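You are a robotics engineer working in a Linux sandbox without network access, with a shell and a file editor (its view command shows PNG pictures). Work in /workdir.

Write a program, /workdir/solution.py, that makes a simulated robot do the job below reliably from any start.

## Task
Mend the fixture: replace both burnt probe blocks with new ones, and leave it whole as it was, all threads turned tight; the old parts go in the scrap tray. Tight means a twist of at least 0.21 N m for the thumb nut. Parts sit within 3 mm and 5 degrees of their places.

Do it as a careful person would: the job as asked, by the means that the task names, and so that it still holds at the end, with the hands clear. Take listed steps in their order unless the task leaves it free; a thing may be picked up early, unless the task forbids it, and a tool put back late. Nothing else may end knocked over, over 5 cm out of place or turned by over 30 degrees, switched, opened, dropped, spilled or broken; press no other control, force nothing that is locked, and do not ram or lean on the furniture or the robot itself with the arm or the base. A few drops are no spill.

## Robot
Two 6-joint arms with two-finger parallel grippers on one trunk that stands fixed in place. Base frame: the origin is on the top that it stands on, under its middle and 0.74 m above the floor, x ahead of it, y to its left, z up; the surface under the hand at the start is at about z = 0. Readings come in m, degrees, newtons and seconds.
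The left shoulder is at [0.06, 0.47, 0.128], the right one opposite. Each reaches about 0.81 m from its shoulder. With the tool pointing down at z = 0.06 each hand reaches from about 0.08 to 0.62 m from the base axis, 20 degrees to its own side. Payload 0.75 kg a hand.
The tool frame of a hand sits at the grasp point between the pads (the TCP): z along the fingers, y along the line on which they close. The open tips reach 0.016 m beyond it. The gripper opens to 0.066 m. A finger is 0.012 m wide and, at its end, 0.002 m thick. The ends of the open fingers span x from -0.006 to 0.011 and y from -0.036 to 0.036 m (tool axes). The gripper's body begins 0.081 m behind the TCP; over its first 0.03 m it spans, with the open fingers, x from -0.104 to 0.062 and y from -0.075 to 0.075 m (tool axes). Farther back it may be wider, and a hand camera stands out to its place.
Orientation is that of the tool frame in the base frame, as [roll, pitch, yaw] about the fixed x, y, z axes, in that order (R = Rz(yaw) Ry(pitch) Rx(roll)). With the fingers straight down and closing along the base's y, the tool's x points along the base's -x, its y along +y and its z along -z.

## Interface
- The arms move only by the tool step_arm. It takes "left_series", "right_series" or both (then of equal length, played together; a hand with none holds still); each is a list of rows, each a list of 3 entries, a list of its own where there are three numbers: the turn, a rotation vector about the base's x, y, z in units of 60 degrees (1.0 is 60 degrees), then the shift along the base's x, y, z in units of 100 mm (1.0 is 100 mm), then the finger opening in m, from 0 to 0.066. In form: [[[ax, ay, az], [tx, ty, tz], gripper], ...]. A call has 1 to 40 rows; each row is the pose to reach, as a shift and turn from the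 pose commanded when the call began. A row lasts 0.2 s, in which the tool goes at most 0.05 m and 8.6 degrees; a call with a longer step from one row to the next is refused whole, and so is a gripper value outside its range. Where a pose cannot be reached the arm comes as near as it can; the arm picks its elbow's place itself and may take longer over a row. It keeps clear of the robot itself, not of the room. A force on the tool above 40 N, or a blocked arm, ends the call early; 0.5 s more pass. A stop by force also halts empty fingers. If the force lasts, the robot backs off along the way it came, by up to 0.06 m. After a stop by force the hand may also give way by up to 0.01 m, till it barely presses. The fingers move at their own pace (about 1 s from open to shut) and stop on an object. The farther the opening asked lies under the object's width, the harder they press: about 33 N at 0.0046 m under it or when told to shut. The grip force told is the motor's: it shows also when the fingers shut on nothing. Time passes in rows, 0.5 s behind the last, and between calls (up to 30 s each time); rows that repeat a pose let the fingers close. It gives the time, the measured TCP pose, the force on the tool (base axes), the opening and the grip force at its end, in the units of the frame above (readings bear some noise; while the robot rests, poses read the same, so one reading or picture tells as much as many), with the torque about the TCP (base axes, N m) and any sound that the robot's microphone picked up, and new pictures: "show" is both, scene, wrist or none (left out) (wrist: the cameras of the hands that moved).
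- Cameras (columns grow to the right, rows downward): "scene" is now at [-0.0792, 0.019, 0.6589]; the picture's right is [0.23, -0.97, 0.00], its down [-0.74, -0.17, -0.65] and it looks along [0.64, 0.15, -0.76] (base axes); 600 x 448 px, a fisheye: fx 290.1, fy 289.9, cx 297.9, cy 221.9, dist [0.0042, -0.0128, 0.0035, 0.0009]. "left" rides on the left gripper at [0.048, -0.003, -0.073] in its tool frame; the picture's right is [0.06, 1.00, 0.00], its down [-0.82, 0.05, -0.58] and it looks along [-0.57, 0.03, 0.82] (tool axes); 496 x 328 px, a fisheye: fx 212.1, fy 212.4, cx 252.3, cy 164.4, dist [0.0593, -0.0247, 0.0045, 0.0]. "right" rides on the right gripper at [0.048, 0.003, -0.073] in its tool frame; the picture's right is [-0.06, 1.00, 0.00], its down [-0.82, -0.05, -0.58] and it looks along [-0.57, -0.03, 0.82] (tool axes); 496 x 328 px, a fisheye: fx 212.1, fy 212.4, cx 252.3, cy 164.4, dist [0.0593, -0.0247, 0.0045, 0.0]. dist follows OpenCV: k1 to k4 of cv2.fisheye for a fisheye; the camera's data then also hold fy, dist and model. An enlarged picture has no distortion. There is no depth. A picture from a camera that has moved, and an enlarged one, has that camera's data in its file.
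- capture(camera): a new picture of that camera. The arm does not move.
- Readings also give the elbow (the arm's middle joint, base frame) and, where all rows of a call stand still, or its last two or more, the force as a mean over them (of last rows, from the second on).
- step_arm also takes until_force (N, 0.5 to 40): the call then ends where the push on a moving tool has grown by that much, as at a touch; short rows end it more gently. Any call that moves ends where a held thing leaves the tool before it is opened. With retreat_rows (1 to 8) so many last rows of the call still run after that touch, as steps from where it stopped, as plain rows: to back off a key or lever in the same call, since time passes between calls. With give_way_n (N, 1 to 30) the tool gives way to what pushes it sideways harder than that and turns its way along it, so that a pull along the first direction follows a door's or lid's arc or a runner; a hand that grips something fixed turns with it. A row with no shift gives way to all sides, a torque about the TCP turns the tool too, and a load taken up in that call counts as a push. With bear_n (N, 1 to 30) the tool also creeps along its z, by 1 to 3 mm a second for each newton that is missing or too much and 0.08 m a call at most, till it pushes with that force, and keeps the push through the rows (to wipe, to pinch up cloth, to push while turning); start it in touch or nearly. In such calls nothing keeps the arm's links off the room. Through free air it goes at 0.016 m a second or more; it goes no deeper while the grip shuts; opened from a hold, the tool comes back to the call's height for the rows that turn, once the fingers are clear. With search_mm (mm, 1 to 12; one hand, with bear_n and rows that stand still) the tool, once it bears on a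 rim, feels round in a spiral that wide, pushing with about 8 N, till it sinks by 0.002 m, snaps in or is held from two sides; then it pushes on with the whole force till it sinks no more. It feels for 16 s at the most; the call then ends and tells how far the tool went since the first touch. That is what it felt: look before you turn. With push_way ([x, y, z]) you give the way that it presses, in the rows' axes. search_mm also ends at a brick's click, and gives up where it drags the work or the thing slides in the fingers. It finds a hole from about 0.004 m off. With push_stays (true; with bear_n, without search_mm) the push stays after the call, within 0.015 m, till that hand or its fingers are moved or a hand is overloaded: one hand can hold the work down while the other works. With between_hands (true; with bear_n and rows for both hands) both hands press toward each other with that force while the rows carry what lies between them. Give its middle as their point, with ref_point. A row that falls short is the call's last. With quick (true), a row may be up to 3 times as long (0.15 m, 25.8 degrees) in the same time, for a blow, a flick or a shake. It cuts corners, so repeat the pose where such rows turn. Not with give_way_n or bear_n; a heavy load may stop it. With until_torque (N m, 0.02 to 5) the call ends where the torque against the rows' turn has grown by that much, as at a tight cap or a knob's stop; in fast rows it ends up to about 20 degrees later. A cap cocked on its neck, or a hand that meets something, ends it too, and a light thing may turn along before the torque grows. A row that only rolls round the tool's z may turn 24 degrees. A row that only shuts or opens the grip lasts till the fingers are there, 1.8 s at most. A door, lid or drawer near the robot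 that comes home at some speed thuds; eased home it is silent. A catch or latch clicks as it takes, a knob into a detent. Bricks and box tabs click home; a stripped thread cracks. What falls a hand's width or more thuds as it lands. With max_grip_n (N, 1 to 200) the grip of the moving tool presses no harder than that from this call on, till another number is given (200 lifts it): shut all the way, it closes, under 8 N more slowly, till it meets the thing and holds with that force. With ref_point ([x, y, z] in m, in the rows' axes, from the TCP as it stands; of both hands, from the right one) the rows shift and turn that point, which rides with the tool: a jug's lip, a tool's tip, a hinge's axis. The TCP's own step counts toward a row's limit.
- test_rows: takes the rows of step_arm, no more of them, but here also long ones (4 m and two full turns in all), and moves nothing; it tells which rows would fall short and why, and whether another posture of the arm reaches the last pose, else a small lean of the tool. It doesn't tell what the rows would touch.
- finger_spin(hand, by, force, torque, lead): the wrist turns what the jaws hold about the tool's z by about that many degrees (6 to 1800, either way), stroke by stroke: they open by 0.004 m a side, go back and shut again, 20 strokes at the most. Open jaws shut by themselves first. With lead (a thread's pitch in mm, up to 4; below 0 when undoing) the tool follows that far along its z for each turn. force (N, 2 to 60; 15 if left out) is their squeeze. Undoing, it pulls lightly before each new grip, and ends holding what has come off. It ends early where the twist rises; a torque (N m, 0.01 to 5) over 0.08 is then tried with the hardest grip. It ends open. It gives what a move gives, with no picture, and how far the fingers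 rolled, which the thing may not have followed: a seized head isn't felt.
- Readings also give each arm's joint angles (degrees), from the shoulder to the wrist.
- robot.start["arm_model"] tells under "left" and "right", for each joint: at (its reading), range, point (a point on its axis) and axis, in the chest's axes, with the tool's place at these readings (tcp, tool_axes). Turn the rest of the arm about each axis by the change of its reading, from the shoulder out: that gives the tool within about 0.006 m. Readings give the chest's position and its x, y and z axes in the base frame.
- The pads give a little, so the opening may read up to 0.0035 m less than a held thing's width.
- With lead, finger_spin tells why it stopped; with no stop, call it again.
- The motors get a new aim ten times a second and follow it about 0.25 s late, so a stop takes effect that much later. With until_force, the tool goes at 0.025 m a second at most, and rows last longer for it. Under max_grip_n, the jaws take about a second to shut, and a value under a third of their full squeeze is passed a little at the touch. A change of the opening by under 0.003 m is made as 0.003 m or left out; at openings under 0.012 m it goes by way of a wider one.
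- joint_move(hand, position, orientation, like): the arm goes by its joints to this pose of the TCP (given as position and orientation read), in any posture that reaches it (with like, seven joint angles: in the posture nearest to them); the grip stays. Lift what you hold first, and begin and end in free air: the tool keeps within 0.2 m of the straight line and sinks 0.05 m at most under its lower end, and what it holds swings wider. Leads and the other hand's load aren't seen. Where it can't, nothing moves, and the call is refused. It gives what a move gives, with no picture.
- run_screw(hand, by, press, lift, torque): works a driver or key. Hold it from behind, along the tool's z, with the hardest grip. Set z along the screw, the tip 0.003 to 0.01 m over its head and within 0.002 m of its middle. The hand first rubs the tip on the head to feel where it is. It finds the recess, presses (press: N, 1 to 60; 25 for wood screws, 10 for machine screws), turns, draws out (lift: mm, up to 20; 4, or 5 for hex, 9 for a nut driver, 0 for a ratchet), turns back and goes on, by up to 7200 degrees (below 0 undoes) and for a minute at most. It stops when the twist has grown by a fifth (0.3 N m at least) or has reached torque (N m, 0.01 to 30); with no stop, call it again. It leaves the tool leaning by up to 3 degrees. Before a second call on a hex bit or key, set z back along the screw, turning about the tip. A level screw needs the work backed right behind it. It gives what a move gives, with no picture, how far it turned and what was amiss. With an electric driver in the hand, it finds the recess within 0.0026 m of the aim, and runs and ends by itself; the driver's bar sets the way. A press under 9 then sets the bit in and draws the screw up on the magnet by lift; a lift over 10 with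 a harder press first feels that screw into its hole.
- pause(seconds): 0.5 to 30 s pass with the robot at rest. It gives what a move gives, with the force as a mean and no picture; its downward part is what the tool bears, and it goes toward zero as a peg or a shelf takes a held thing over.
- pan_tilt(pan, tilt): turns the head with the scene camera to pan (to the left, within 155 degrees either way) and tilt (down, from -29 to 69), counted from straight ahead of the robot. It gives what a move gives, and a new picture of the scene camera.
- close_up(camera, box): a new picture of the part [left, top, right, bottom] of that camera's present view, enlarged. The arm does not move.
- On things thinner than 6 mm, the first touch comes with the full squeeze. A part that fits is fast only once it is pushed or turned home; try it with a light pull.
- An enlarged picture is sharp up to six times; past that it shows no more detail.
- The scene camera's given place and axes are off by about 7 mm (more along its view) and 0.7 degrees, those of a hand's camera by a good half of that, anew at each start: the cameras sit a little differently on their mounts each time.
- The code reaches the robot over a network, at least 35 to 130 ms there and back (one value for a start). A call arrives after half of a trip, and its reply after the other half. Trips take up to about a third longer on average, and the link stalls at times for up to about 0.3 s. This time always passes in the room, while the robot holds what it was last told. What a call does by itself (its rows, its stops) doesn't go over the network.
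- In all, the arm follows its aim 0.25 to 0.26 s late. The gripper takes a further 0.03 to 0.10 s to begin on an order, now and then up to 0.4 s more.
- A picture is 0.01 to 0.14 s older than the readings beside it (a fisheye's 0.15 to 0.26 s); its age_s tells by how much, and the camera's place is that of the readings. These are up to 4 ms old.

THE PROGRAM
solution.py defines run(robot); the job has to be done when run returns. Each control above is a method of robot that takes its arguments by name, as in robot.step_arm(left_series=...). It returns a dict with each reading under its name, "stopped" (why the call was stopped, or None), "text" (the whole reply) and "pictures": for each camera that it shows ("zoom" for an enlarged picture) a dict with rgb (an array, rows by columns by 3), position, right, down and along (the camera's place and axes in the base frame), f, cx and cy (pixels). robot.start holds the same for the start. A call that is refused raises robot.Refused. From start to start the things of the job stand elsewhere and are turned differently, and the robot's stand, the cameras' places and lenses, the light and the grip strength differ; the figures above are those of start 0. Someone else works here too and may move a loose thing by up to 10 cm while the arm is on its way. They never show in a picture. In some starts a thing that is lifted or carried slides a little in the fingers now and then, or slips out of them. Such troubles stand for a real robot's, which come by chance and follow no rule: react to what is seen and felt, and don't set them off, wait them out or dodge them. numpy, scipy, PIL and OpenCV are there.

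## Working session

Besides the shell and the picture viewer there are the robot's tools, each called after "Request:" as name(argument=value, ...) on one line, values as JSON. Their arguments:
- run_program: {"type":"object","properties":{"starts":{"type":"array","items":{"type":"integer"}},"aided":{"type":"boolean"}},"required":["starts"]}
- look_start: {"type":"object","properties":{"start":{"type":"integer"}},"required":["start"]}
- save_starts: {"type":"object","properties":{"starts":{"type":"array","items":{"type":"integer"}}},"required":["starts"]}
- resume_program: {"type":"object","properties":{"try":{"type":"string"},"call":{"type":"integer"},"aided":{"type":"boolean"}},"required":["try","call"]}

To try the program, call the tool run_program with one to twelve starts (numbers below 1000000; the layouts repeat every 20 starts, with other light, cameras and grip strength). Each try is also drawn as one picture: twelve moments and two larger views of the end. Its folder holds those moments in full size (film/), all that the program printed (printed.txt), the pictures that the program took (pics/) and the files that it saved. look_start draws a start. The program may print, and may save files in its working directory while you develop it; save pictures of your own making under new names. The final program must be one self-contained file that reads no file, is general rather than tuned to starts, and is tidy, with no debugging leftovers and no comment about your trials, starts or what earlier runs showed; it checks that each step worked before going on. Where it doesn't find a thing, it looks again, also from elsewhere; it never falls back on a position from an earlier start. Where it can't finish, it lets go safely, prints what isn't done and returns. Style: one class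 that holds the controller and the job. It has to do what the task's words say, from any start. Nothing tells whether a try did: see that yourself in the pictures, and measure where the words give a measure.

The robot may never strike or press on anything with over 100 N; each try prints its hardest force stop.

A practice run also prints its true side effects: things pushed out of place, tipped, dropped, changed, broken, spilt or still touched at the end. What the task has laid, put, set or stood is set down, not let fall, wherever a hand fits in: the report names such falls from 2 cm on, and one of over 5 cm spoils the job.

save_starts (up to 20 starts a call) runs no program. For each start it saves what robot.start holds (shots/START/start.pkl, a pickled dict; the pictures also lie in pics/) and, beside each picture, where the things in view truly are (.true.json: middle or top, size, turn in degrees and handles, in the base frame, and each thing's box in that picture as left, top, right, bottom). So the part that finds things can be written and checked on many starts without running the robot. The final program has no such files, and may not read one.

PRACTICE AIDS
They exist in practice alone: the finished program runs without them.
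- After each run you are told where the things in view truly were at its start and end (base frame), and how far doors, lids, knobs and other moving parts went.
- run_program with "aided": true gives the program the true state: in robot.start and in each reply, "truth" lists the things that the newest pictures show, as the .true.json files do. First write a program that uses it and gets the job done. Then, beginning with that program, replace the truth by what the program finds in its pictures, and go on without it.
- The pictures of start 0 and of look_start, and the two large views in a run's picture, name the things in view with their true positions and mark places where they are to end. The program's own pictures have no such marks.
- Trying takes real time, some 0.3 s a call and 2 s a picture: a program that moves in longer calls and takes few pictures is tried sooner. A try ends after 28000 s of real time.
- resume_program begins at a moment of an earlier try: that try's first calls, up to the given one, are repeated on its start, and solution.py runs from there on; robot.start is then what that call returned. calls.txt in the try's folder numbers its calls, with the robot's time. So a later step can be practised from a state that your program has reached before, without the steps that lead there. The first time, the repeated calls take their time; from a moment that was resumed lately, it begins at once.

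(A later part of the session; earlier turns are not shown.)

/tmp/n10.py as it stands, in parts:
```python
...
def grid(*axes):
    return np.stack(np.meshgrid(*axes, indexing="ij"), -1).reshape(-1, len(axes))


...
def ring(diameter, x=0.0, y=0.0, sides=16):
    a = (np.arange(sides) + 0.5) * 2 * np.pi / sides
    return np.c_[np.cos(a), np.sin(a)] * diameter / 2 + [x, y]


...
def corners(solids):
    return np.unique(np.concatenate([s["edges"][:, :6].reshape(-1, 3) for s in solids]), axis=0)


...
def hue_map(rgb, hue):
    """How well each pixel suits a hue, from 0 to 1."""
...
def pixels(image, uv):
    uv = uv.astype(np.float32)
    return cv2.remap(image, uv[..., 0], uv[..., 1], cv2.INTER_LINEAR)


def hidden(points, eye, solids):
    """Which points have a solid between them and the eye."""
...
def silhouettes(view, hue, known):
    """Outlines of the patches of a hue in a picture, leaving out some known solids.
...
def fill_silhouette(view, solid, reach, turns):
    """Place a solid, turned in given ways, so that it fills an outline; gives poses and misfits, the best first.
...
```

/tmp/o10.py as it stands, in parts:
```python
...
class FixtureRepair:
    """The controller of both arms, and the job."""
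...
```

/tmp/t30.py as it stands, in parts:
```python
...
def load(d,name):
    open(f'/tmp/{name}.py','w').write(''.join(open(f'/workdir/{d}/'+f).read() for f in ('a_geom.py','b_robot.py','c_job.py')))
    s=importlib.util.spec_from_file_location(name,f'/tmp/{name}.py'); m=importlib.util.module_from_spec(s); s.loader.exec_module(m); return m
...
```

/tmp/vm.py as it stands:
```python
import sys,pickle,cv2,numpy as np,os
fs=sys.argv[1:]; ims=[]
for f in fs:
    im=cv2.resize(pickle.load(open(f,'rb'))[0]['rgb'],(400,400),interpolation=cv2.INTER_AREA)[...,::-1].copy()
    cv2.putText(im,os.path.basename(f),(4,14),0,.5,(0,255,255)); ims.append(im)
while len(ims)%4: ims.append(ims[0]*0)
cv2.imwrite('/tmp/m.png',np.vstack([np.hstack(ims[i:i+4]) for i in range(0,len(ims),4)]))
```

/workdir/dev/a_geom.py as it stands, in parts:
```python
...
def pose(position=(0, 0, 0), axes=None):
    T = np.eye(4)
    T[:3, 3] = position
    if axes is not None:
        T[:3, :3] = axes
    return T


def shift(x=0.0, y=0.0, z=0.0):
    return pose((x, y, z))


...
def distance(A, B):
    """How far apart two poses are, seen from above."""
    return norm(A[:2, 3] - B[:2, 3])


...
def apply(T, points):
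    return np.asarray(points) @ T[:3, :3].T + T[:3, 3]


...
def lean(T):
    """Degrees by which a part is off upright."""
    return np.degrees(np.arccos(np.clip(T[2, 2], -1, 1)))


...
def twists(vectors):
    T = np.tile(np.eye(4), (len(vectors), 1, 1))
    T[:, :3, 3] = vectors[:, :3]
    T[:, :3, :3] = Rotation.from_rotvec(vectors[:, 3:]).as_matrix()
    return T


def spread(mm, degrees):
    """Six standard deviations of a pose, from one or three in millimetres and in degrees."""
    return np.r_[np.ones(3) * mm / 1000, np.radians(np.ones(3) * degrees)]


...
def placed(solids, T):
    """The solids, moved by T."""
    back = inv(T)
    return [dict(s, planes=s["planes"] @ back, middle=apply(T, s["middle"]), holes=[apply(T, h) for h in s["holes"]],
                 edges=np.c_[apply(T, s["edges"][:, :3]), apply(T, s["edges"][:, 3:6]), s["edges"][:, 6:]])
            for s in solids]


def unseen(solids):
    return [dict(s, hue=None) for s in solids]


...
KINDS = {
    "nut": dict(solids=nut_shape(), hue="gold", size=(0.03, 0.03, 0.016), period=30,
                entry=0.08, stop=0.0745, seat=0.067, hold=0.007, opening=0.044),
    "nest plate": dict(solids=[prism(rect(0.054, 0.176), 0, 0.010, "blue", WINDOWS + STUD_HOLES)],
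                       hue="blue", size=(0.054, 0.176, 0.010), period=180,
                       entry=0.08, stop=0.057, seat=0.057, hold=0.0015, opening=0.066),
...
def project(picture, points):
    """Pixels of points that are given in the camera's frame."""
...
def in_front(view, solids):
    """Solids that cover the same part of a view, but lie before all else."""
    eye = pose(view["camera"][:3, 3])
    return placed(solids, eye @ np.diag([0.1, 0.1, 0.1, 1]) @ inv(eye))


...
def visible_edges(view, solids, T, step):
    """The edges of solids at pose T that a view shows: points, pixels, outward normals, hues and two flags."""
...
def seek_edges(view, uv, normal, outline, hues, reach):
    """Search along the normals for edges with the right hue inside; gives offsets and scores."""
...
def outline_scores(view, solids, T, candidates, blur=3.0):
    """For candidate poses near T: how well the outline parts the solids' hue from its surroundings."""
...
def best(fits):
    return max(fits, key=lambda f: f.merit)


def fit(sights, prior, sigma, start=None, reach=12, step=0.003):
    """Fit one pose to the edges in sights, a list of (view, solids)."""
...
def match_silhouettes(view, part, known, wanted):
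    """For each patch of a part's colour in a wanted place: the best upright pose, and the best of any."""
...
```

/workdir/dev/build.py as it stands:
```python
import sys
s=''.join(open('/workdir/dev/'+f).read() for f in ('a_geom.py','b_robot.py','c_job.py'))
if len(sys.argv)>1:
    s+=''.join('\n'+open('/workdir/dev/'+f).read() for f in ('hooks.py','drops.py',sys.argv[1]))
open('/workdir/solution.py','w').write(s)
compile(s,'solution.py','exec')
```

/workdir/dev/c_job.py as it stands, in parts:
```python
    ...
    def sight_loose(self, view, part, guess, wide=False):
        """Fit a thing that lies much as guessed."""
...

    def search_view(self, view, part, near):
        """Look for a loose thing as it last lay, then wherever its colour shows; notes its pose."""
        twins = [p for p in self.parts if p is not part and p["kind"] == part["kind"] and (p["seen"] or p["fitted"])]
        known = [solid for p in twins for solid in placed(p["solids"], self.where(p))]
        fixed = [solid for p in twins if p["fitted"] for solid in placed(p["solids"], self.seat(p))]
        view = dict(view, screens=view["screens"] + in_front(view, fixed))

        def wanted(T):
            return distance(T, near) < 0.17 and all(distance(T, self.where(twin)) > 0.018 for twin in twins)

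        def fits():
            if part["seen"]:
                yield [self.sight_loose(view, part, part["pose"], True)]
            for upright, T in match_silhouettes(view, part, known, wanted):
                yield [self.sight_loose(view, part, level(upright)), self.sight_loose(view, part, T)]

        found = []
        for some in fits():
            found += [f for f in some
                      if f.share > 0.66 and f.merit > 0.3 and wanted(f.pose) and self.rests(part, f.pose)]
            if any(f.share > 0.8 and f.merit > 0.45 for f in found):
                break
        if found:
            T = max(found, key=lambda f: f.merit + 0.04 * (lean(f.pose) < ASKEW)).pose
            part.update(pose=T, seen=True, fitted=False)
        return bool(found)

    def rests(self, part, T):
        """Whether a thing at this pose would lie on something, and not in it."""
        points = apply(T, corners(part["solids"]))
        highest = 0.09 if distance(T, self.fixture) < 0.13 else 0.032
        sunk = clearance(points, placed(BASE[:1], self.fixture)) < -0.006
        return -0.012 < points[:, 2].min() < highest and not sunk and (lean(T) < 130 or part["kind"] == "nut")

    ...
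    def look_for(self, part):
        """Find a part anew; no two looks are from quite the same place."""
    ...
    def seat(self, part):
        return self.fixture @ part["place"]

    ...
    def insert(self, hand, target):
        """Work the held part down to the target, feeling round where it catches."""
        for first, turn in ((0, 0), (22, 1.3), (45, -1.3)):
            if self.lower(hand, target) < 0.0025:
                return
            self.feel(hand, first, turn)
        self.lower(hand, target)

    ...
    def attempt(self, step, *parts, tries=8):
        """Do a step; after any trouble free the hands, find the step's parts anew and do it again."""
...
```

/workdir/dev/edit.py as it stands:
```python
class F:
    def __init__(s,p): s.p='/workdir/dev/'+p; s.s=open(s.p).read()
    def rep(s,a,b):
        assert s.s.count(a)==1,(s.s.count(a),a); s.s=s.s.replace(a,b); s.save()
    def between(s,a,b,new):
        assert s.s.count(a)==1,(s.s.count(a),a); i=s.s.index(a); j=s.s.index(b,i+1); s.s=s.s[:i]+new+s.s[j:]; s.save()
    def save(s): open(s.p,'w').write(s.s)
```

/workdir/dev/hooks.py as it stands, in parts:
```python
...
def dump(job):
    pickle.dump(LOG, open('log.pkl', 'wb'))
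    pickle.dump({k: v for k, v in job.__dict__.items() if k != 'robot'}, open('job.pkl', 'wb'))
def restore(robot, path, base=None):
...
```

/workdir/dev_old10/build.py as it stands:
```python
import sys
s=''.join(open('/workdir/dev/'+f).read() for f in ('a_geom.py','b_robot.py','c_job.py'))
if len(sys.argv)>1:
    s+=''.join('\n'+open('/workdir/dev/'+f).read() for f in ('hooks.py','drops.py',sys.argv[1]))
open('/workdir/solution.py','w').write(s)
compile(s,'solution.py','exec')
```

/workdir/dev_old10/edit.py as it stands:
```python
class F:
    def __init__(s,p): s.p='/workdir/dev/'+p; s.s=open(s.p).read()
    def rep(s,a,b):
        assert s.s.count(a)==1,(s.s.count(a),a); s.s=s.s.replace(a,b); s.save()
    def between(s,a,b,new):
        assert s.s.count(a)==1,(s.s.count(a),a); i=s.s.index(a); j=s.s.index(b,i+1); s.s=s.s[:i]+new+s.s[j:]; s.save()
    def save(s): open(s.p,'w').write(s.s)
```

```bash
cd /workdir; cat > /tmp/t31.py <<'E'
import sys; sys.path.insert(0,'/tmp')
from t30 import *
import cv2
M=NEW
def setup(f):
    view,part,near,d=pickle.load(open(f,'rb'))
    j=M.FixtureRepair.__new__(M.FixtureRepair); j.__dict__.update(d)
    for p in j.parts:
        hue=p['solids'][0]['hue']; p['solids']=M.KINDS[p['kind']]['solids'] if hue else M.unseen(M.KINDS[p['kind']]['solids'])
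    me=[p for p in j.parts if p['kind']==part['kind'] and np.allclose(p['place'],part['place'])][-1]
    return j,view,me,near
def draw(view,solids,T,k=4,half=60):
    c=M.project(view,M.apply(np.linalg.inv(view['camera']),T[:3,3]))
    im=cv2.resize(view['rgb'],None,fx=k,fy=k,interpolation=cv2.INTER_CUBIC)
    P,uv,n,hues,o,_=M.visible_edges(view,solids,T,.001)
    if len(P):
        d,sc=M.seek_edges(view,uv,n,o,hues,2.5)
        for p,dd,s in zip(uv,d,sc):
            col=(0,255,0) if abs(dd)<1.3 and s>.08 else (255,0,0)
            cv2.circle(im,tuple(int(v) for v in np.round((p+.5)*k-.5)),1,col,-1)
    im=np.pad(im,((half*k,)*2,(half*k,)*2,(0,0))); x,y=(np.clip(c,0,495)*k).astype(int)
    return im[y:y+2*half*k,x:x+2*half*k,::-1]
if __name__=='__main__':
    j,view,me,near=setup('runs/062_start124/views/468_block.pkl'); j.search_view(view,me,near); T0=me['pose']; print(T0); pickle.dump(T0,open('/tmp/T0.pkl','wb'))
    ims=[]
    for n in (416,429,431,449,462,468,488,608):
        j,view,me,near=setup(f'runs/062_start124/views/{n}_block.pkl')
        twins=[p for p in j.parts if p is not me and p['kind']==me['kind'] and p['fitted']]
        fixed=[s for p in twins for s in M.placed(p['solids'],j.seat(p))]
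        v=dict(view,screens=view['screens']+M.in_front(view,fixed))
        F=j.sight_loose(v,me,T0); print(n,F.share,F.merit,F.pose[:3,3],M.lean(F.pose),j.rests(me,F.pose))
        ims.append(draw(v,me['solids'],F.pose))
    cv2.imwrite('/tmp/m.png',np.vstack([np.hstack(ims[:4]),np.hstack(ims[4:])]))
E
python3 /tmp/t31.py
```

```text
[[ 0.92002807  0.35341282  0.16925639  0.31599269]
 [-0.28355483  0.89856862 -0.33491953 -0.03003742]
 [-0.27045334  0.26014191  0.92692027  0.03556505]
 [ 0.          0.          0.          1.        ]]
416 0.9846153846153847 0.6944372 [ 0.31832624 -0.03344117  0.0365125 ] 21.829656927909866 True
429 1.0 0.6882445 [ 0.31844877 -0.03347784  0.03658967] 21.542833662032866 True
431 0.9552238805970149 0.6859405 [ 0.31820973 -0.03349748  0.03659768] 21.94288178450587 True
449 0.9850746268656716 0.7093751 [ 0.31818554 -0.03354337  0.03672371] 21.99385268671554 True
462 1.0 0.6789338 [ 0.31796026 -0.03390819  0.03759251] 21.62107608282948 True
468 1.0 0.7076745 [ 0.31596635 -0.02995848  0.03586734] 22.45953518479753 True
488 0.9841269841269841 0.70106304 [ 0.31858691 -0.03189326  0.03601719] 21.519240096377946 True
608 0.9487179487179487 0.46835443 [ 0.3187582  -0.02880021  0.03565495] 21.34229581673492 True
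```

View /tmp/m.png

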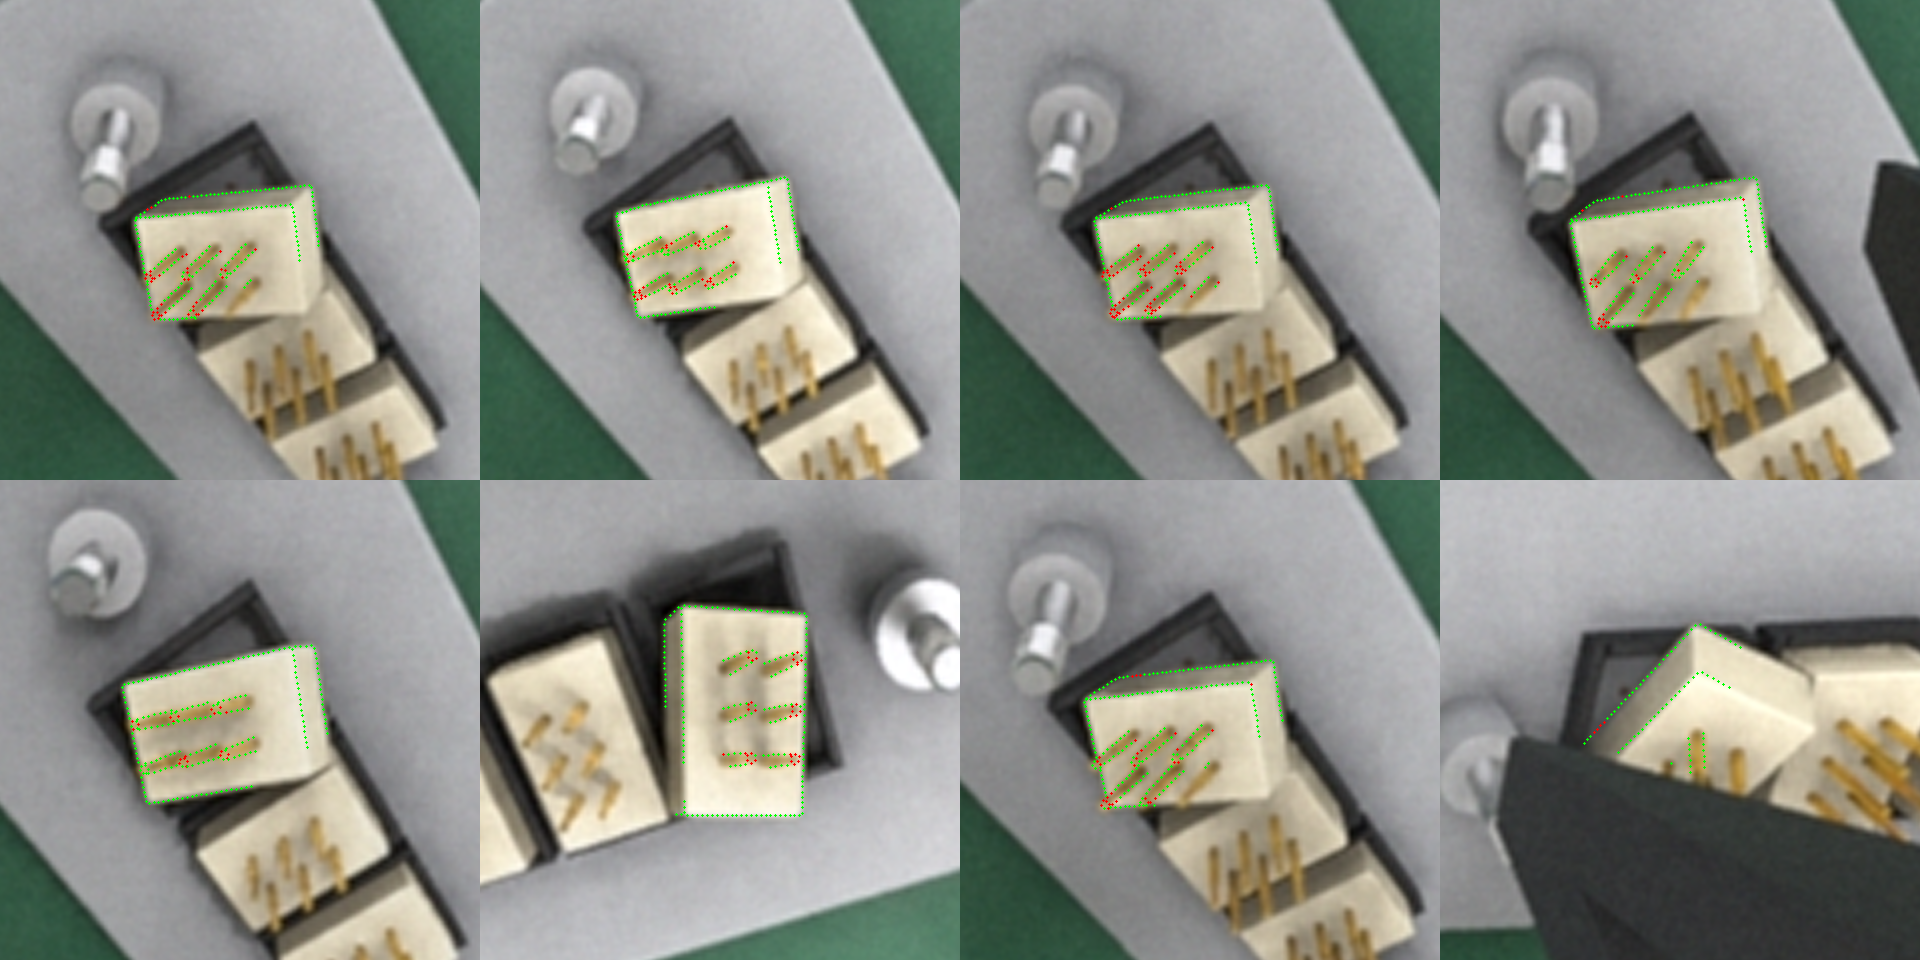

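```bash
cd /workdir; cat > /tmp/t32.py <<'E'
import sys; sys.path.insert(0,'/tmp')
from t31 import *
from n10 import *
T0=pickle.load(open('/tmp/T0.pkl','rb'))
ims=[]
for n in (416,431):
    j,view,me,near=setup(f'runs/062_start124/views/{n}_block.pkl')
    twins=[p for p in j.parts if p is not me and p['kind']==me['kind'] and p['fitted']]
    known=[s for p in twins for s in placed(p['solids'],j.seat(p))]
    v=dict(view,screens=view['screens']+in_front(view,known))
    Tt=j.sight_loose(v,me,T0).pose
    body=me['solids'][0]
    true=(project(view,apply(inv(view['camera'])@Tt,corners([body])))@ring(2).T).max(0)
    mask = np.uint8(hue_map(view["rgb"], 'pale') > 0.5)
    for solid in known:
        uv = project(view, apply(inv(view["camera"]), corners([solid])))
        cv2.fillConvexPoly(mask, cv2.convexHull(np.int32(np.clip(uv, -2000, 2000))), 0)
    red, _, blue = np.moveaxis(np.log(cv2.GaussianBlur(view["rgb"], (0, 0), 1) + 8.0), -1, 0)
    masks=[mask]+[mask * (red - blue + 0.2 * (red - 5) > cut) for cut in (-0.06, 0.0, 0.06, 0.12, 0.18)]
    ims.append(np.hstack([cv2.resize((view['rgb']*(0.25+0.75*cv2.morphologyEx(m, cv2.MORPH_OPEN, np.ones((5, 5), np.uint8))[...,None])).astype(np.uint8)[200:360,190:350,::-1],None,fx=2,fy=2) for m in masks]))
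    random=np.random.default_rng(0)
    turns = Rotation.from_quat(random.normal(size=(4000, 4))).as_matrix(); turns=turns[turns[:,2,2]>-.5]
    for reach in silhouettes(view,'pale',known):
        P,m=fill_silhouette(view,body,reach,turns[:400])
        if abs(reach-true).max()<25 or m[0]<1.4: print(n,'off true',abs(reach-true).max().round(1),abs(reach-true).mean().round(1),'misfit',m[0].round(2),P[0][:3,3].round(3))
cv2.imwrite('/tmp/m.png',np.vstack(ims))
E
python3 /tmp/t32.py
```

```text
416 off true 14.0 4.4 misfit 1.27 [ 0.32  -0.04   0.019]
416 off true 15.0 5.8 misfit 1.48 [ 0.322 -0.033  0.011]
431 off true 11.5 3.8 misfit 1.21 [ 0.321 -0.04   0.02 ]
431 off true 11.8 5.2 misfit 1.32 [ 0.33  -0.022  0.023]
```

View /tmp/m.png

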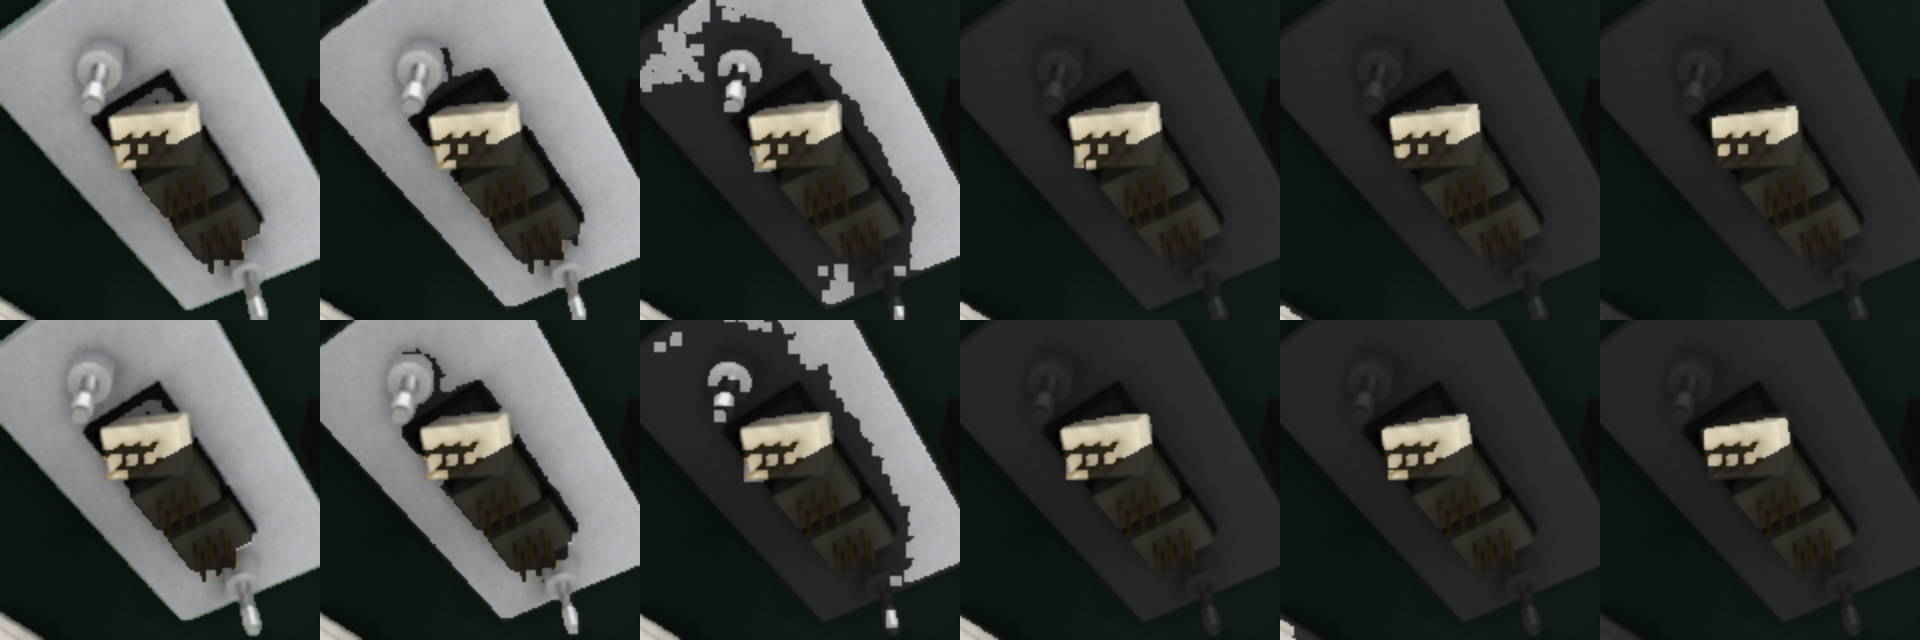

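```bash
cd /workdir/dev; python3 - <<'E'
from edit import F
f=F('c_job.py')
f.rep('''    def search_view(self, view, part, near):
        """Look for a loose thing as it last lay, then wherever its colour shows; notes its pose."""
''','''    def sight_on_pocket(self, view, block):
        """Fit a block that has come down askew on its pocket, where its colour runs into its neighbour's."""
        seat, sights = shift(z=0.007) @ self.seat(block), [(view, block["solids"])]
        guesses = seat @ twists(self.random.normal(0, spread([5, 5, 2], [12, 12, 25]), (3000, 6)))
        guesses = guesses[outline_scores(*sights[0], seat, guesses).argsort()[-40:]]
        found = best(fit(sights, T, spread(6, 10), reach=10, step=0.002) for T in guesses)
        return self.sight_loose(view, block, found.pose)

    def search_view(self, view, part, near):
        """Look for a loose thing as it last lay, then wherever its colour shows; notes its pose."""
''')
f.rep('''            for upright, T in match_silhouettes(view, part, known, wanted):''','''            if "block" in part["kind"] and distance(near, self.seat(part)) < 0.05:
                yield filter(sure, [self.sight_on_pocket(view, part)])
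            for upright, T in match_silhouettes(view, part, known, wanted):''')
f.rep('''        def fits():
''','''        def sure(f):
            return f.share > 0.8 and f.merit > 0.45

        def fits():
''')
f.rep('''            if any(f.share > 0.8 and f.merit > 0.45 for f in found):''','''            if any(map(sure, found)):''')
E
cd ..; export OMP_NUM_THREADS=1 OPENBLAS_NUM_THREADS=1; time python3 /tmp/t30.py -all -new  runs/062_start124/views/{416,429,431,449,462,468,488,490,512,514,608}_block.pkl
```

```text
062_start124 416_block | old - t0 | new [318. -34.  38.] lean  22 hd  -24 sh 0.98 m 0.74 t2
062_start124 429_block | old - t0 | new [318. -34.  37.] lean  21 hd  -23 sh 0.99 m 0.71 t2
062_start124 431_block | old - t0 | new [318. -34.  38.] lean  21 hd  -23 sh 0.92 m 0.71 t2
062_start124 449_block | old - t0 | new [318. -34.  37.] lean  22 hd  -23 sh 0.96 m 0.75 t2
062_start124 462_block | old - t0 | new [317. -34.  40.] lean  24 hd  -23 sh 0.99 m 0.71 t2
062_start124 468_block | old - t0 | new [316. -30.  36.] lean  21 hd  -21 sh 0.99 m 0.72 t2
062_start124 488_block | old - t0 | new [318. -33.  37.] lean  21 hd  -23 sh 0.94 m 0.71 t2
062_start124 490_block | old - t0 | new - t20
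062_start124 512_block | old - t0 | new [318. -34.  38.] lean  21 hd  -23 sh 0.99 m 0.71 t2
062_start124 514_block | old - t0 | new [319. -34.  37.] lean  22 hd  -24 sh 0.98 m 0.72 t2
062_start124 608_block | old - t0 | new [ 328. -238.   14.] lean  78 hd   69 sh 0.75 m 0.44 t19
11 views 1 same
real	0m32.501s
user	0m57.672s
sys	0m0.363s
```

```bash
cd /workdir; ls -d runs/*/views | wc -l; for r in 037 038 041 056 058 062; do echo $r $(ls runs/${r}_*/views/*block.pkl runs/${r}_*/views/*burnt.pkl 2>/dev/null | wc -l) $(ls runs/${r}_*/views/*nut.pkl 2>/dev/null | wc -l); done; export OMP_NUM_THREADS=1 OPENBLAS_NUM_THREADS=1; time timeout 560 python3 /tmp/t30.py 'runs/062_start12[35678]/views/*_b*.pkl' 'runs/062_start13[01]/views/*_b*.pkl' 'runs/062_start1[23][0-8]/views/*nut.pkl'
```

```text
106
037 10 0
038 19 0
041 51 52
056 55 48
058 24 24
062 236 119
119 views 119 same
real	1m49.262s
user	3m31.125s
sys	0m3.401s
```

```bash
cd /workdir; cat > /tmp/t33.py <<'E'
import sys; sys.path.insert(0,'/tmp')
from t31 import *
from n10 import *
def go(f):
    try: j,view,me,near=setup(f)
    except Exception as e: return None
    if distance(near,j.fixture)>.08: return None
    out=[]
    for y in (-.034,.034):
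        if any(p['fitted'] and abs(p['place'][1,3]-y)<.001 and 'block' in p['kind'] for p in j.parts): continue
        for kind in ('block','burnt block'):
            b=dict(KINDS[kind],kind=kind,place=shift(0,y,.03))
            fixed=[s for p in j.parts if p['kind']==kind and p['fitted'] for s in placed(p['solids'],j.seat(p))]
            v=dict(view,screens=view['screens']+in_front(view,fixed))
            F=j.sight_on_pocket(v,b); out.append((F.share,F.merit,kind,y,f))
    return out
if __name__=='__main__':
    fs=[f for r in ('037','038','041','058','062') for f in sorted(glob.glob(f'runs/{r}_*/views/*_b*.pkl')) if 'start124' not in f]
    with Pool(2) as P: R=[o for x in P.map(go,fs) if x for o in x]
    print(len(R))
    for r in sorted(R,key=lambda r:-min(r[0]/.8,r[1]/.45))[:12]: print('%.2f %.2f'%r[:2],*r[2:])
E
export OMP_NUM_THREADS=1 OPENBLAS_NUM_THREADS=1; time python3 /tmp/t33.py; cat dev/x30.py; cat dev/full.py; ls runs/062_start124/ck | sort -n | tr '\n' ' '; ls runs/062_start132/ck | sort -n | tr '\n' ' '
```

```text
106
0.89 0.68 block -0.034 runs/038_start51/views/413_block.pkl
0.85 0.59 block -0.034 runs/038_start51/views/503_block.pkl
0.83 0.55 block -0.034 runs/038_start51/views/455_block.pkl
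0.77 0.51 block -0.034 runs/038_start51/views/296_block.pkl
0.75 0.54 block -0.034 runs/062_start132/views/535_burnt.pkl
0.75 0.57 block -0.034 runs/038_start51/views/515_block.pkl
0.73 0.55 block -0.034 runs/038_start51/views/302_block.pkl
0.72 0.56 block -0.034 runs/062_start132/views/595_burnt.pkl
0.72 0.52 block -0.034 runs/062_start132/views/657_burnt.pkl
0.71 0.53 block -0.034 runs/062_start132/views/439_burnt.pkl
0.71 0.51 block -0.034 runs/062_start132/views/449_burnt.pkl
0.71 0.53 block -0.034 runs/062_start132/views/631_burnt.pkl
def run(robot):
    import contextlib, traceback
    import types
    j=FixtureRepair(types.SimpleNamespace(start=pickle.load(open('/workdir/shots/116/start.pkl','rb')))); out=[]
    j.robot=robot; j.call('pause',seconds=.5)
    for h in SIDE: j.hands[h]['rest']=j.reading(h)
    f=open('log.txt','w')
    try:
      with contextlib.redirect_stdout(f):
        nuts=[j.add_part('nut',y) for y in STUDS]
        for kind in ('nest plate','guide plate'): j.add_part(kind,0)
        for y in POCKETS:
            b=j.add_part('block',y); b['solids']=unseen(b['solids'])
        nuts[0].update(fitted=False,seen=True,pose=shift(.2,-.098,0)); nuts[1].update(fitted=False,seen=False,pose=shift(.175,.099,0))
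        j.get_ready(); j.look_for(nuts[1])
        j.attempt(j.set_aside,nuts[1],tries=3)
        out.append(f'done lean {lean(nuts[1]["pose"]):.0f}')
    except Exception: out.append(traceback.format_exc()[-500:])
    finally: f.close(); dump(j); print('\n'.join(out))
def run(robot):
    import contextlib
    j=FixtureRepair(robot)
    class Tee:
        def __init__(s): s.f=open('log.txt','w'); s.keep=[]
        def write(s,t): s.f.write(t); s.f.flush(); s.keep.append(t)
        def flush(s): pass
    tee=Tee()
    try:
        with contextlib.redirect_stdout(tee): j.run()
    finally:
        dump(j)
        print('\n'.join(l[:110] for l in ''.join(tee.keep).split('\n') if l.startswith(('Trouble','Giving','The fixture')))[-700:])
28.pkl 44.pkl 63.pkl 69.pkl 71.pkl 90.pkl 92.pkl 108.pkl 120.pkl 121.pkl 138.pkl 157.pkl 167.pkl 168.pkl 181.pkl 192.pkl 193.pkl 206.pkl 213.pkl 215.pkl 230.pkl 242.pkl 243.pkl 246.pkl 261.pkl 275.pkl 277.pkl 282.pkl 294.pkl 307.pkl 310.pkl 326.pkl 334.pkl 336.pkl 350.pkl 388.pkl 389.pkl 404.pkl 414.pkl 462.pkl 473.pkl 490.pkl 499.pkl 519.pkl 528.pkl 579.pkl 603.pkl 620.pkl 672.pkl 725.pkl 28.pkl 43.pkl 61.pkl 71.pkl 72.pkl 92.pkl 110.pkl 120.pkl 121.pkl 133.pkl 146.pkl 147.pkl 168.pkl 170.pkl 181.pkl 193.pkl 194.pkl 198.pkl 210.pkl 216.pkl 218.pkl 228.pkl 237.pkl 257.pkl 263.pkl 282.pkl 295.pkl 307.pkl 319.pkl 336.pkl 351.pkl 354.pkl 367.pkl 376.pkl 427.pkl 472.pkl 523.pkl 573.pkl 618.pkl 665.pkl 712.pkl 
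real	1m31.076s
user	2m55.670s
sys	0m1.068s
```

```bash
cd /workdir; sed -i 's/out.append((F.share,F.merit,kind,y,f))/out.append((F.share,F.merit,kind,y,f,j.rests(b,F.pose),(F.pose[2,3]*1000).round(1),round(lean(F.pose)),np.mean(hue_map(pixels(view["rgb"],project(view,apply(inv(view["camera"])@F.pose,grid([-.008,0,.008],[-.004,.004],[.024,.03,.035])))[None])[0],"gold")).round(2)))/' /tmp/t33.py; sed -i "s/ if 'start124' not in f\]/ if 'start124' not in f or f[-13:-10] in ('416','429','431','449','462','468','488')]/; s/\[:12\]/[:26]/" /tmp/t33.py; export OMP_NUM_THREADS=1 OPENBLAS_NUM_THREADS=1; python3 /tmp/t33.py; python3 /tmp/vm.py runs/038_start51/views/{413,503,455,296}_block.pkl
```

```text
120
1.00 0.70 block -0.034 runs/062_start124/views/429_block.pkl True 37.5 21 0.76
1.00 0.69 block -0.034 runs/062_start124/views/462_block.pkl True 40.0 24 0.9
1.00 0.70 block -0.034 runs/062_start124/views/468_block.pkl True 36.5 21 0.76
0.99 0.71 block -0.034 runs/062_start124/views/449_block.pkl True 36.9 22 0.86
0.97 0.69 block -0.034 runs/062_start124/views/431_block.pkl True 37.6 21 0.71
0.97 0.70 block -0.034 runs/062_start124/views/416_block.pkl True 37.9 22 0.76
0.95 0.65 block -0.034 runs/062_start124/views/488_block.pkl True 36.8 21 0.86
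0.89 0.68 block -0.034 runs/038_start51/views/413_block.pkl True 36.0 16 1.0
0.85 0.59 block -0.034 runs/038_start51/views/503_block.pkl True 38.9 9 0.0
0.83 0.55 block -0.034 runs/038_start51/views/455_block.pkl True 35.5 20 0.0
0.77 0.51 block -0.034 runs/038_start51/views/296_block.pkl False 30.9 33 0.0
0.75 0.54 block -0.034 runs/062_start132/views/535_burnt.pkl False 32.7 37 0.0
0.75 0.57 block -0.034 runs/038_start51/views/515_block.pkl True 34.3 0 0.0
0.73 0.55 block -0.034 runs/038_start51/views/302_block.pkl True 38.8 36 0.0
0.72 0.56 block -0.034 runs/062_start132/views/595_burnt.pkl True 40.5 16 0.0
0.72 0.52 block -0.034 runs/062_start132/views/657_burnt.pkl True 40.6 16 0.0
0.71 0.53 block -0.034 runs/062_start132/views/439_burnt.pkl True 40.6 16 0.0
0.71 0.51 block -0.034 runs/062_start132/views/449_burnt.pkl True 36.0 16 0.0
0.71 0.53 block -0.034 runs/062_start132/views/631_burnt.pkl True 39.4 23 0.0
0.69 0.51 block -0.034 runs/062_start132/views/690_burnt.pkl True 40.0 25 0.0
0.69 0.52 block -0.034 runs/062_start132/views/386_burnt.pkl True 41.9 14 0.0
0.68 0.50 block -0.034 runs/062_start132/views/677_burnt.pkl False 35.0 35 0.0
0.67 0.50 block -0.034 runs/062_start132/views/582_burnt.pkl True 41.7 14 0.0
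0.67 0.51 block -0.034 runs/062_start132/views/642_burnt.pkl True 40.5 20 0.0
0.66 0.53 block -0.034 runs/062_start132/views/500_burnt.pkl True 33.1 29 0.0
0.66 0.51 block -0.034 runs/062_start132/views/404_burnt.pkl True 38.4 18 0.0
```

View /tmp/m.png

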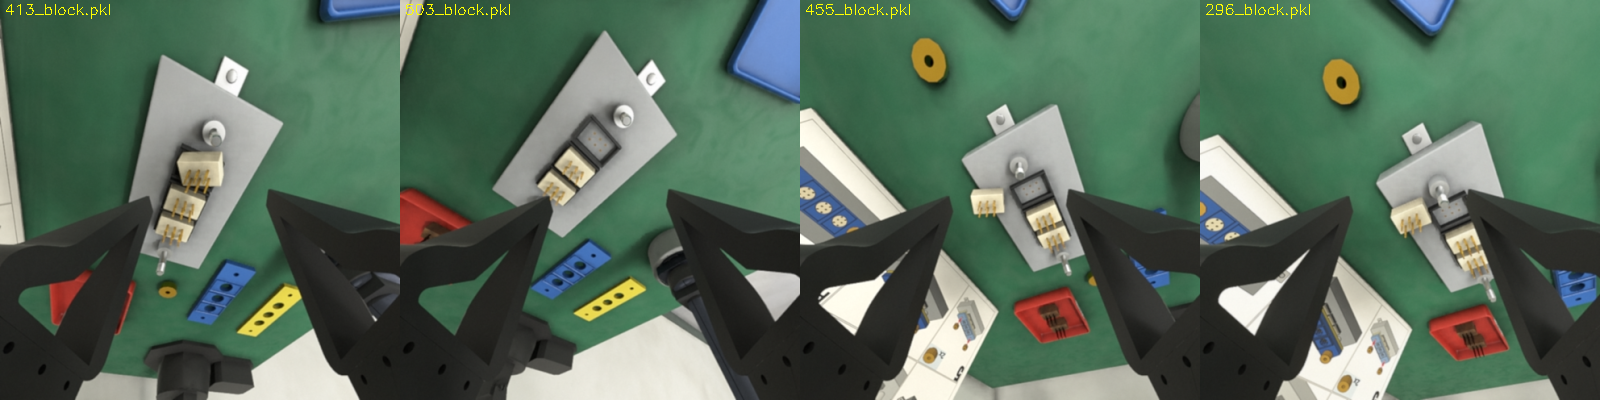

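```bash
cd /workdir; cat > /tmp/t34.py <<'E'
import sys,re; sys.path.insert(0,'/tmp')
from t31 import *
from n10 import *
def pins(view,T):
    P=grid([-.008,0,.008],[-.004,.004],[.022,.026,.03,.034,.037])
    W=apply(T,P); eye=view['camera'][:3,3]
    vis=~hidden(W,eye,view['screens']+placed(KINDS['block']['solids'][:1],T))
    g=hue_map(pixels(view['rgb'],project(view,apply(inv(view['camera']),W))[None])[0],'gold')
    return vis.sum(), g[vis].mean() if vis.any() else -1
def go(d):
    out=[]
    try: L=open(d+'/log.txt').read()
    except Exception: return out
    for m in re.finditer(r'\[(\d+)\] search_view block True',L):
        f=f'{d}/views/{m[1]}_block.pkl'
        if not os.path.exists(f): continue
        try:
            j,view,me,near=setup(f)
            if j.search_view(view,me,near):
                F=j.sight_loose(view,me,me['pose'])
                out.append((*pins(view,me['pose']),F.share,F.merit,lean(me['pose']),f[5:],(me['pose'][:3,3]*1000).round()))
        except Exception as e: pass
    return out
if __name__=='__main__':
    ds=[d[:-6] for d in sorted(glob.glob('runs/*/views'))]
    with Pool(2) as P: R=[o for x in P.map(go,ds,1) for o in x]
    print(len(R))
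    for r in sorted(R,key=lambda r:r[1])[:45]: print('n %d gold %.2f sh %.2f m %.2f lean %.0f'%r[:5],*r[5:])
E
export OMP_NUM_THREADS=1 OPENBLAS_NUM_THREADS=1; time timeout 570 python3 /tmp/t34.py
```

```text
216
n 0 gold -1.00 sh 0.95 m 0.31 lean 0 062_start124/views/603_block.pkl [ 275. -126.   46.]
n 0 gold -1.00 sh 0.75 m 0.44 lean 78 062_start124/views/608_block.pkl [ 328. -238.   14.]
n 30 gold 0.00 sh 1.00 m 0.63 lean 0 030_start38/views/319_block.pkl [ 286. -414.    5.]
n 30 gold 0.00 sh 1.00 m 0.67 lean 0 030_start38/views/395_block.pkl [ 284. -416.    3.]
n 30 gold 0.00 sh 1.00 m 0.64 lean 0 058_start116/views/276_block.pkl [ 330. -274.    3.]
n 4 gold 0.00 sh 0.77 m 0.43 lean 0 062_start124/views/519_block.pkl [ 278. -122.   46.]
n 30 gold 0.00 sh 1.00 m 0.67 lean 0 030_start38/views/410_block.pkl [ 284. -416.    4.]
n 30 gold 0.00 sh 1.00 m 0.64 lean 0 030_start38/views/364_block.pkl [ 284. -415.    3.]
n 28 gold 0.01 sh 0.90 m 0.64 lean 91 038_start51/views/356_block.pkl [  54. -182.   18.]
n 30 gold 0.01 sh 0.78 m 0.57 lean 0 037_start51/views/303_block.pkl [ 159. -223.    3.]
n 30 gold 0.01 sh 1.00 m 0.66 lean 0 030_start38/views/349_block.pkl [ 284. -415.    4.]
n 30 gold 0.02 sh 1.00 m 0.63 lean 0 040_start72/views/304_block.pkl [ 301. -307.    4.]
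n 30 gold 0.04 sh 1.00 m 0.69 lean 0 030_start38/views/379_block.pkl [ 284. -416.    3.]
n 30 gold 0.05 sh 1.00 m 0.64 lean 0 030_start38/views/426_block.pkl [ 284. -415.    5.]
n 30 gold 0.09 sh 1.00 m 0.68 lean 0 030_start38/views/331_block.pkl [ 284. -415.    4.]
n 30 gold 0.11 sh 1.00 m 0.64 lean 0 036_start60/views/330_block.pkl [ 260. -421.    4.]
n 30 gold 0.14 sh 0.79 m 0.57 lean 0 036_start51/views/243_block.pkl [ 192. -280.    7.]
n 30 gold 0.18 sh 1.00 m 0.64 lean 0 037_start51/views/385_block.pkl [  84. -292.    3.]
n 30 gold 0.20 sh 1.00 m 0.65 lean 0 031_start39/views/317_block.pkl [ 287. -413.    4.]
n 30 gold 0.20 sh 1.00 m 0.64 lean 0 040_start78/views/302_block.pkl [ 276. -398.    5.]
n 30 gold 0.26 sh 1.00 m 0.71 lean 0 030_start38/views/385_block.pkl [ 284. -414.    4.]
n 30 gold 0.26 sh 1.00 m 0.71 lean 0 030_start38/views/400_block.pkl [ 283. -414.    4.]
n 30 gold 0.28 sh 1.00 m 0.65 lean 0 040_start74/views/404_block.pkl [ 325. -345.    3.]
n 30 gold 0.28 sh 1.00 m 0.64 lean 0 037_start51/views/333_block.pkl [  83. -291.    3.]
n 30 gold 0.29 sh 1.00 m 0.66 lean 0 037_start51/views/359_block.pkl [  84. -291.    2.]
n 30 gold 0.29 sh 1.00 m 0.71 lean 0 030_start38/views/416_block.pkl [ 284. -414.    4.]
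n 30 gold 0.30 sh 1.00 m 0.71 lean 0 030_start38/views/370_block.pkl [ 284. -414.    4.]
n 30 gold 0.30 sh 1.00 m 0.71 lean 0 030_start38/views/354_block.pkl [ 284. -414.    4.]
n 30 gold 0.31 sh 1.00 m 0.65 lean 0 056_start110/views/299_block.pkl [ 149. -297.    2.]
n 30 gold 0.31 sh 1.00 m 0.66 lean 0 058_start114/views/293_block.pkl [ 354. -332.    5.]
n 30 gold 0.31 sh 1.00 m 0.66 lean 0 056_start103/views/294_block.pkl [ 180. -296.    1.]
n 30 gold 0.32 sh 1.00 m 0.71 lean 0 030_start38/views/337_block.pkl [ 284. -414.    3.]
n 30 gold 0.34 sh 1.00 m 0.66 lean 0 062_start123/views/425_block.pkl [ 196. -282.    2.]
n 30 gold 0.34 sh 0.90 m 0.62 lean 0 062_start127/views/405_block.pkl [ 240. -378.    5.]
n 30 gold 0.34 sh 1.00 m 0.71 lean 0 030_start38/views/432_block.pkl [ 284. -414.    4.]
n 30 gold 0.35 sh 1.00 m 0.65 lean 0 036_start59/views/271_block.pkl [ 264. -421.    4.]
n 30 gold 0.35 sh 1.00 m 0.68 lean 0 041_start98/views/324_block.pkl [ 281. -405.    4.]
n 30 gold 0.36 sh 1.00 m 0.69 lean 0 041_start87/views/279_block.pkl [ 263. -383.    1.]
n 30 gold 0.37 sh 1.00 m 0.68 lean 0 056_start102/views/332_block.pkl [ 295. -372.    4.]
n 30 gold 0.37 sh 1.00 m 0.71 lean 0 062_start127/views/462_block.pkl [ 224. -224.   -2.]
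n 30 gold 0.38 sh 0.98 m 0.67 lean 90 062_start127/views/429_block.pkl [ 270. -375.   22.]
n 30 gold 0.38 sh 1.00 m 0.66 lean 0 036_start52/views/306_block.pkl [ 299. -316.    3.]
n 30 gold 0.38 sh 1.00 m 0.67 lean 0 062_start128/views/426_block.pkl [ 147. -332.    4.]
n 30 gold 0.40 sh 1.00 m 0.68 lean 0 031_start27/views/244_block.pkl [ 257. -390.    1.]
n 30 gold 0.41 sh 0.61 m 0.38 lean 91 038_start51/views/364_block.pkl [  54. -184.   18.]
real	5m23.823s
user	10m6.210s
sys	0m3.876s
```

```bash
cd /workdir/dev; python3 - <<'E'
from edit import F
f=F('c_job.py')
f.between('    def sight_on_pocket(self, view, block):','    def search_view','''    def sight_on_pocket(self, view, block):
        """The fit, if any, of a new block that sits askew on its pocket; its pins tell it from the pocket's floor."""
        seat, sights = shift(z=0.007) @ self.seat(block), [(view, block["solids"])]
        guesses = seat @ twists(self.random.normal(0, spread([5, 5, 2], [12, 12, 25]), (3000, 6)))
        guesses = guesses[outline_scores(*sights[0], seat, guesses).argsort()[-40:]]
        rough = best(fit(sights, T, spread(6, 10), reach=10, step=0.002) for T in guesses)
        found = self.sight_loose(view, block, rough.pose)
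        pins = apply(inv(view["camera"]) @ found.pose, [[pin["middle"] for pin in block["solids"][1:]]])
        return [found] if hue_map(pixels(view["rgb"], project(view, pins)), "gold").mean() > 0.3 else []

''')
f.rep('''            if "block" in part["kind"] and distance(near, self.seat(part)) < 0.05:
                yield filter(sure, [self.sight_on_pocket(view, part)])
''','''            if part["kind"] == "block" and distance(near, self.seat(part)) < 0.05:
                yield self.sight_on_pocket(view, part)
''')
f.rep('''        def sure(f):
            return f.share > 0.8 and f.merit > 0.45

''','')
f.rep('''            if any(map(sure, found)):''','''            if any(f.share > 0.8 and f.merit > 0.45 for f in found):''')
E
cat > x31.py <<'E'
def run(robot):
    import contextlib, traceback
    src=open('/tmp/src.txt').read().split()
    j=restore(robot,src[0]); out=[]
    f=open('log.txt','w')
    try:
      with contextlib.redirect_stdout(f):
        if src[1]=='new':
            b=j.parts[-1]; j.look_for(b); j.attempt(j.put_back,b)
        else:
            b=[p for p in j.parts if p['kind']=='burnt block'][-1]; j.look_for(b); j.attempt(j.scrap,b)
        out.append('done')
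    except Exception: out.append(traceback.format_exc()[-500:])
    finally: f.close(); dump(j); print('\n'.join(out+[l.strip() for l in open('log.txt') if l.startswith('Trouble')]))
E
cd ..; echo "062_start124/ck/414.pkl new" > /tmp/src.txt; python3 dev/build.py x31.py; sed -n 412,416p runs/062_start124/calls.txt | cut -c1-150
```

```text
412 944.6 s step_arm
413 947.6 s step_arm
414 948.5 s step_arm
415 950.3 s step_arm
416 950.4 s close_up
```

Request:
resume_program(try="062_start124", call=414)

```text
start 124: the program ran to its end; ended at 1085 s after 58 calls; force stops 0; side effects: none; picture: runs/063_start124/film.png
truly, at the start (base frame, m): probe block middle [0.386, -0.211, 0.023], turned -93.0 degrees; probe block middle [0.325, 0.0, 0.049], turned -90.0 degrees; probe block middle [0.383, -0.271, 0.023], turned -93.0 degrees; guide plate middle [0.325, 0.0, 0.053], turned -90.0 degrees; nest plate middle [0.325, 0.0, 0.063], turned -90.0 degrees; thumb nut middle [0.325, 0.07, 0.075], turned -90.0 degrees; thumb nut middle [0.325, -0.07, 0.075], turned -90.0 degrees; burnt probe block middle [0.325, 0.034, 0.049], turned -90.0 degrees; burnt probe block middle [0.325, -0.034, 0.049], turned -90.0 degrees; scrap tray inside top [0.405, 0.27, 0.004], turned -90.0 degrees; block tray middle [0.384, -0.241, 0.008], turned -93.0 degrees; scrap tray middle [0.405, 0.27, 0.013], turned -90.0 degrees; leaflet middle [0.61, -0.016, 0.133], turned -81.0 degrees
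truly, at the end (base frame, m): probe block middle [0.325, -0.034, 0.049], turned -90.0 degrees; probe block middle [0.325, 0.0, 0.049], turned -90.0 degrees; probe block middle [0.325, 0.034, 0.049], turned -90.0 degrees; guide plate middle [0.287, -0.238, 0.004], turned -90.0 degrees; nest plate middle [0.201, -0.159, 0.006], turned -90.0 degrees; thumb nut middle [0.285, 0.185, 0.008], turned -168.0 degrees; thumb nut middle [0.2, 0.106, 0.008], turned -105.0 degrees; burnt probe block middle [0.406, 0.242, 0.023], turned -90.0 degrees; burnt probe block middle [0.402, 0.315, 0.023], turned -69.0 degrees; scrap tray inside top [0.405, 0.27, 0.004], turned -90.0 degrees; block tray middle [0.384, -0.241, 0.008], turned -93.0 degrees; leaflet middle [0.61, -0.016, 0.133], turned -81.0 degrees; scrap tray middle [0.405, 0.27, 0.013], turned -90.0 degrees
done
```

```bash
cd /workdir; echo "062_start132/ck/376.pkl burnt" > /tmp/src.txt; echo ok
```

```text
ok
```

Request:
resume_program(try="062_start132", call=376)

```text
start 132: the program ran to its end; ended at 864 s after 11 calls; force stops 0; side effects: pf burnt was dropped, not set down; picture: runs/064_start132/film.png
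truly, at the start (base frame, m): probe block middle [0.334, -0.257, 0.023], turned -128.0 degrees; probe block middle [0.275, -0.05, 0.049], turned -90.0 degrees; probe block middle [0.297, -0.305, 0.023], turned -128.0 degrees; guide plate middle [0.275, -0.05, 0.053], turned -90.0 degrees; nest plate middle [0.275, -0.05, 0.063], turned -90.0 degrees; thumb nut middle [0.275, 0.02, 0.075], turned -90.0 degrees; thumb nut middle [0.275, -0.12, 0.075], turned -90.0 degrees; burnt probe block middle [0.275, -0.016, 0.049], turned -90.0 degrees; burnt probe block middle [0.275, -0.084, 0.049], turned -90.0 degrees; scrap tray inside top [0.355, 0.22, 0.004], turned -90.0 degrees; block tray middle [0.316, -0.281, 0.008], turned -128.0 degrees; scrap tray middle [0.355, 0.22, 0.013], turned -90.0 degrees; leaflet middle [0.577, -0.111, 0.133], turned -101.0 degrees
truly, at the end (base frame, m): probe block middle [0.334, -0.257, 0.023], turned -128.0 degrees; probe block middle [0.275, -0.05, 0.049], turned -90.0 degrees; probe block middle [0.297, -0.305, 0.023], turned -128.0 degrees; guide plate middle [0.403, -0.436, 0.004], turned -91.0 degrees; nest plate middle [0.064, -0.183, 0.006], turned -91.0 degrees; thumb nut middle [0.239, 0.139, 0.008], turned -169.0 degrees; thumb nut middle [0.153, -0.14, 0.008], turned -139.0 degrees; burnt probe block middle [0.374, 0.228, 0.026], turned -87.0 degrees; burnt probe block middle [0.354, 0.255, 0.023], turned 92.0 degrees; scrap tray inside top [0.355, 0.22, 0.004], turned -90.0 degrees; scrap tray middle [0.355, 0.22, 0.013], turned -90.0 degrees; block tray middle [0.316, -0.281, 0.008], turned -128.0 degrees
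done
```

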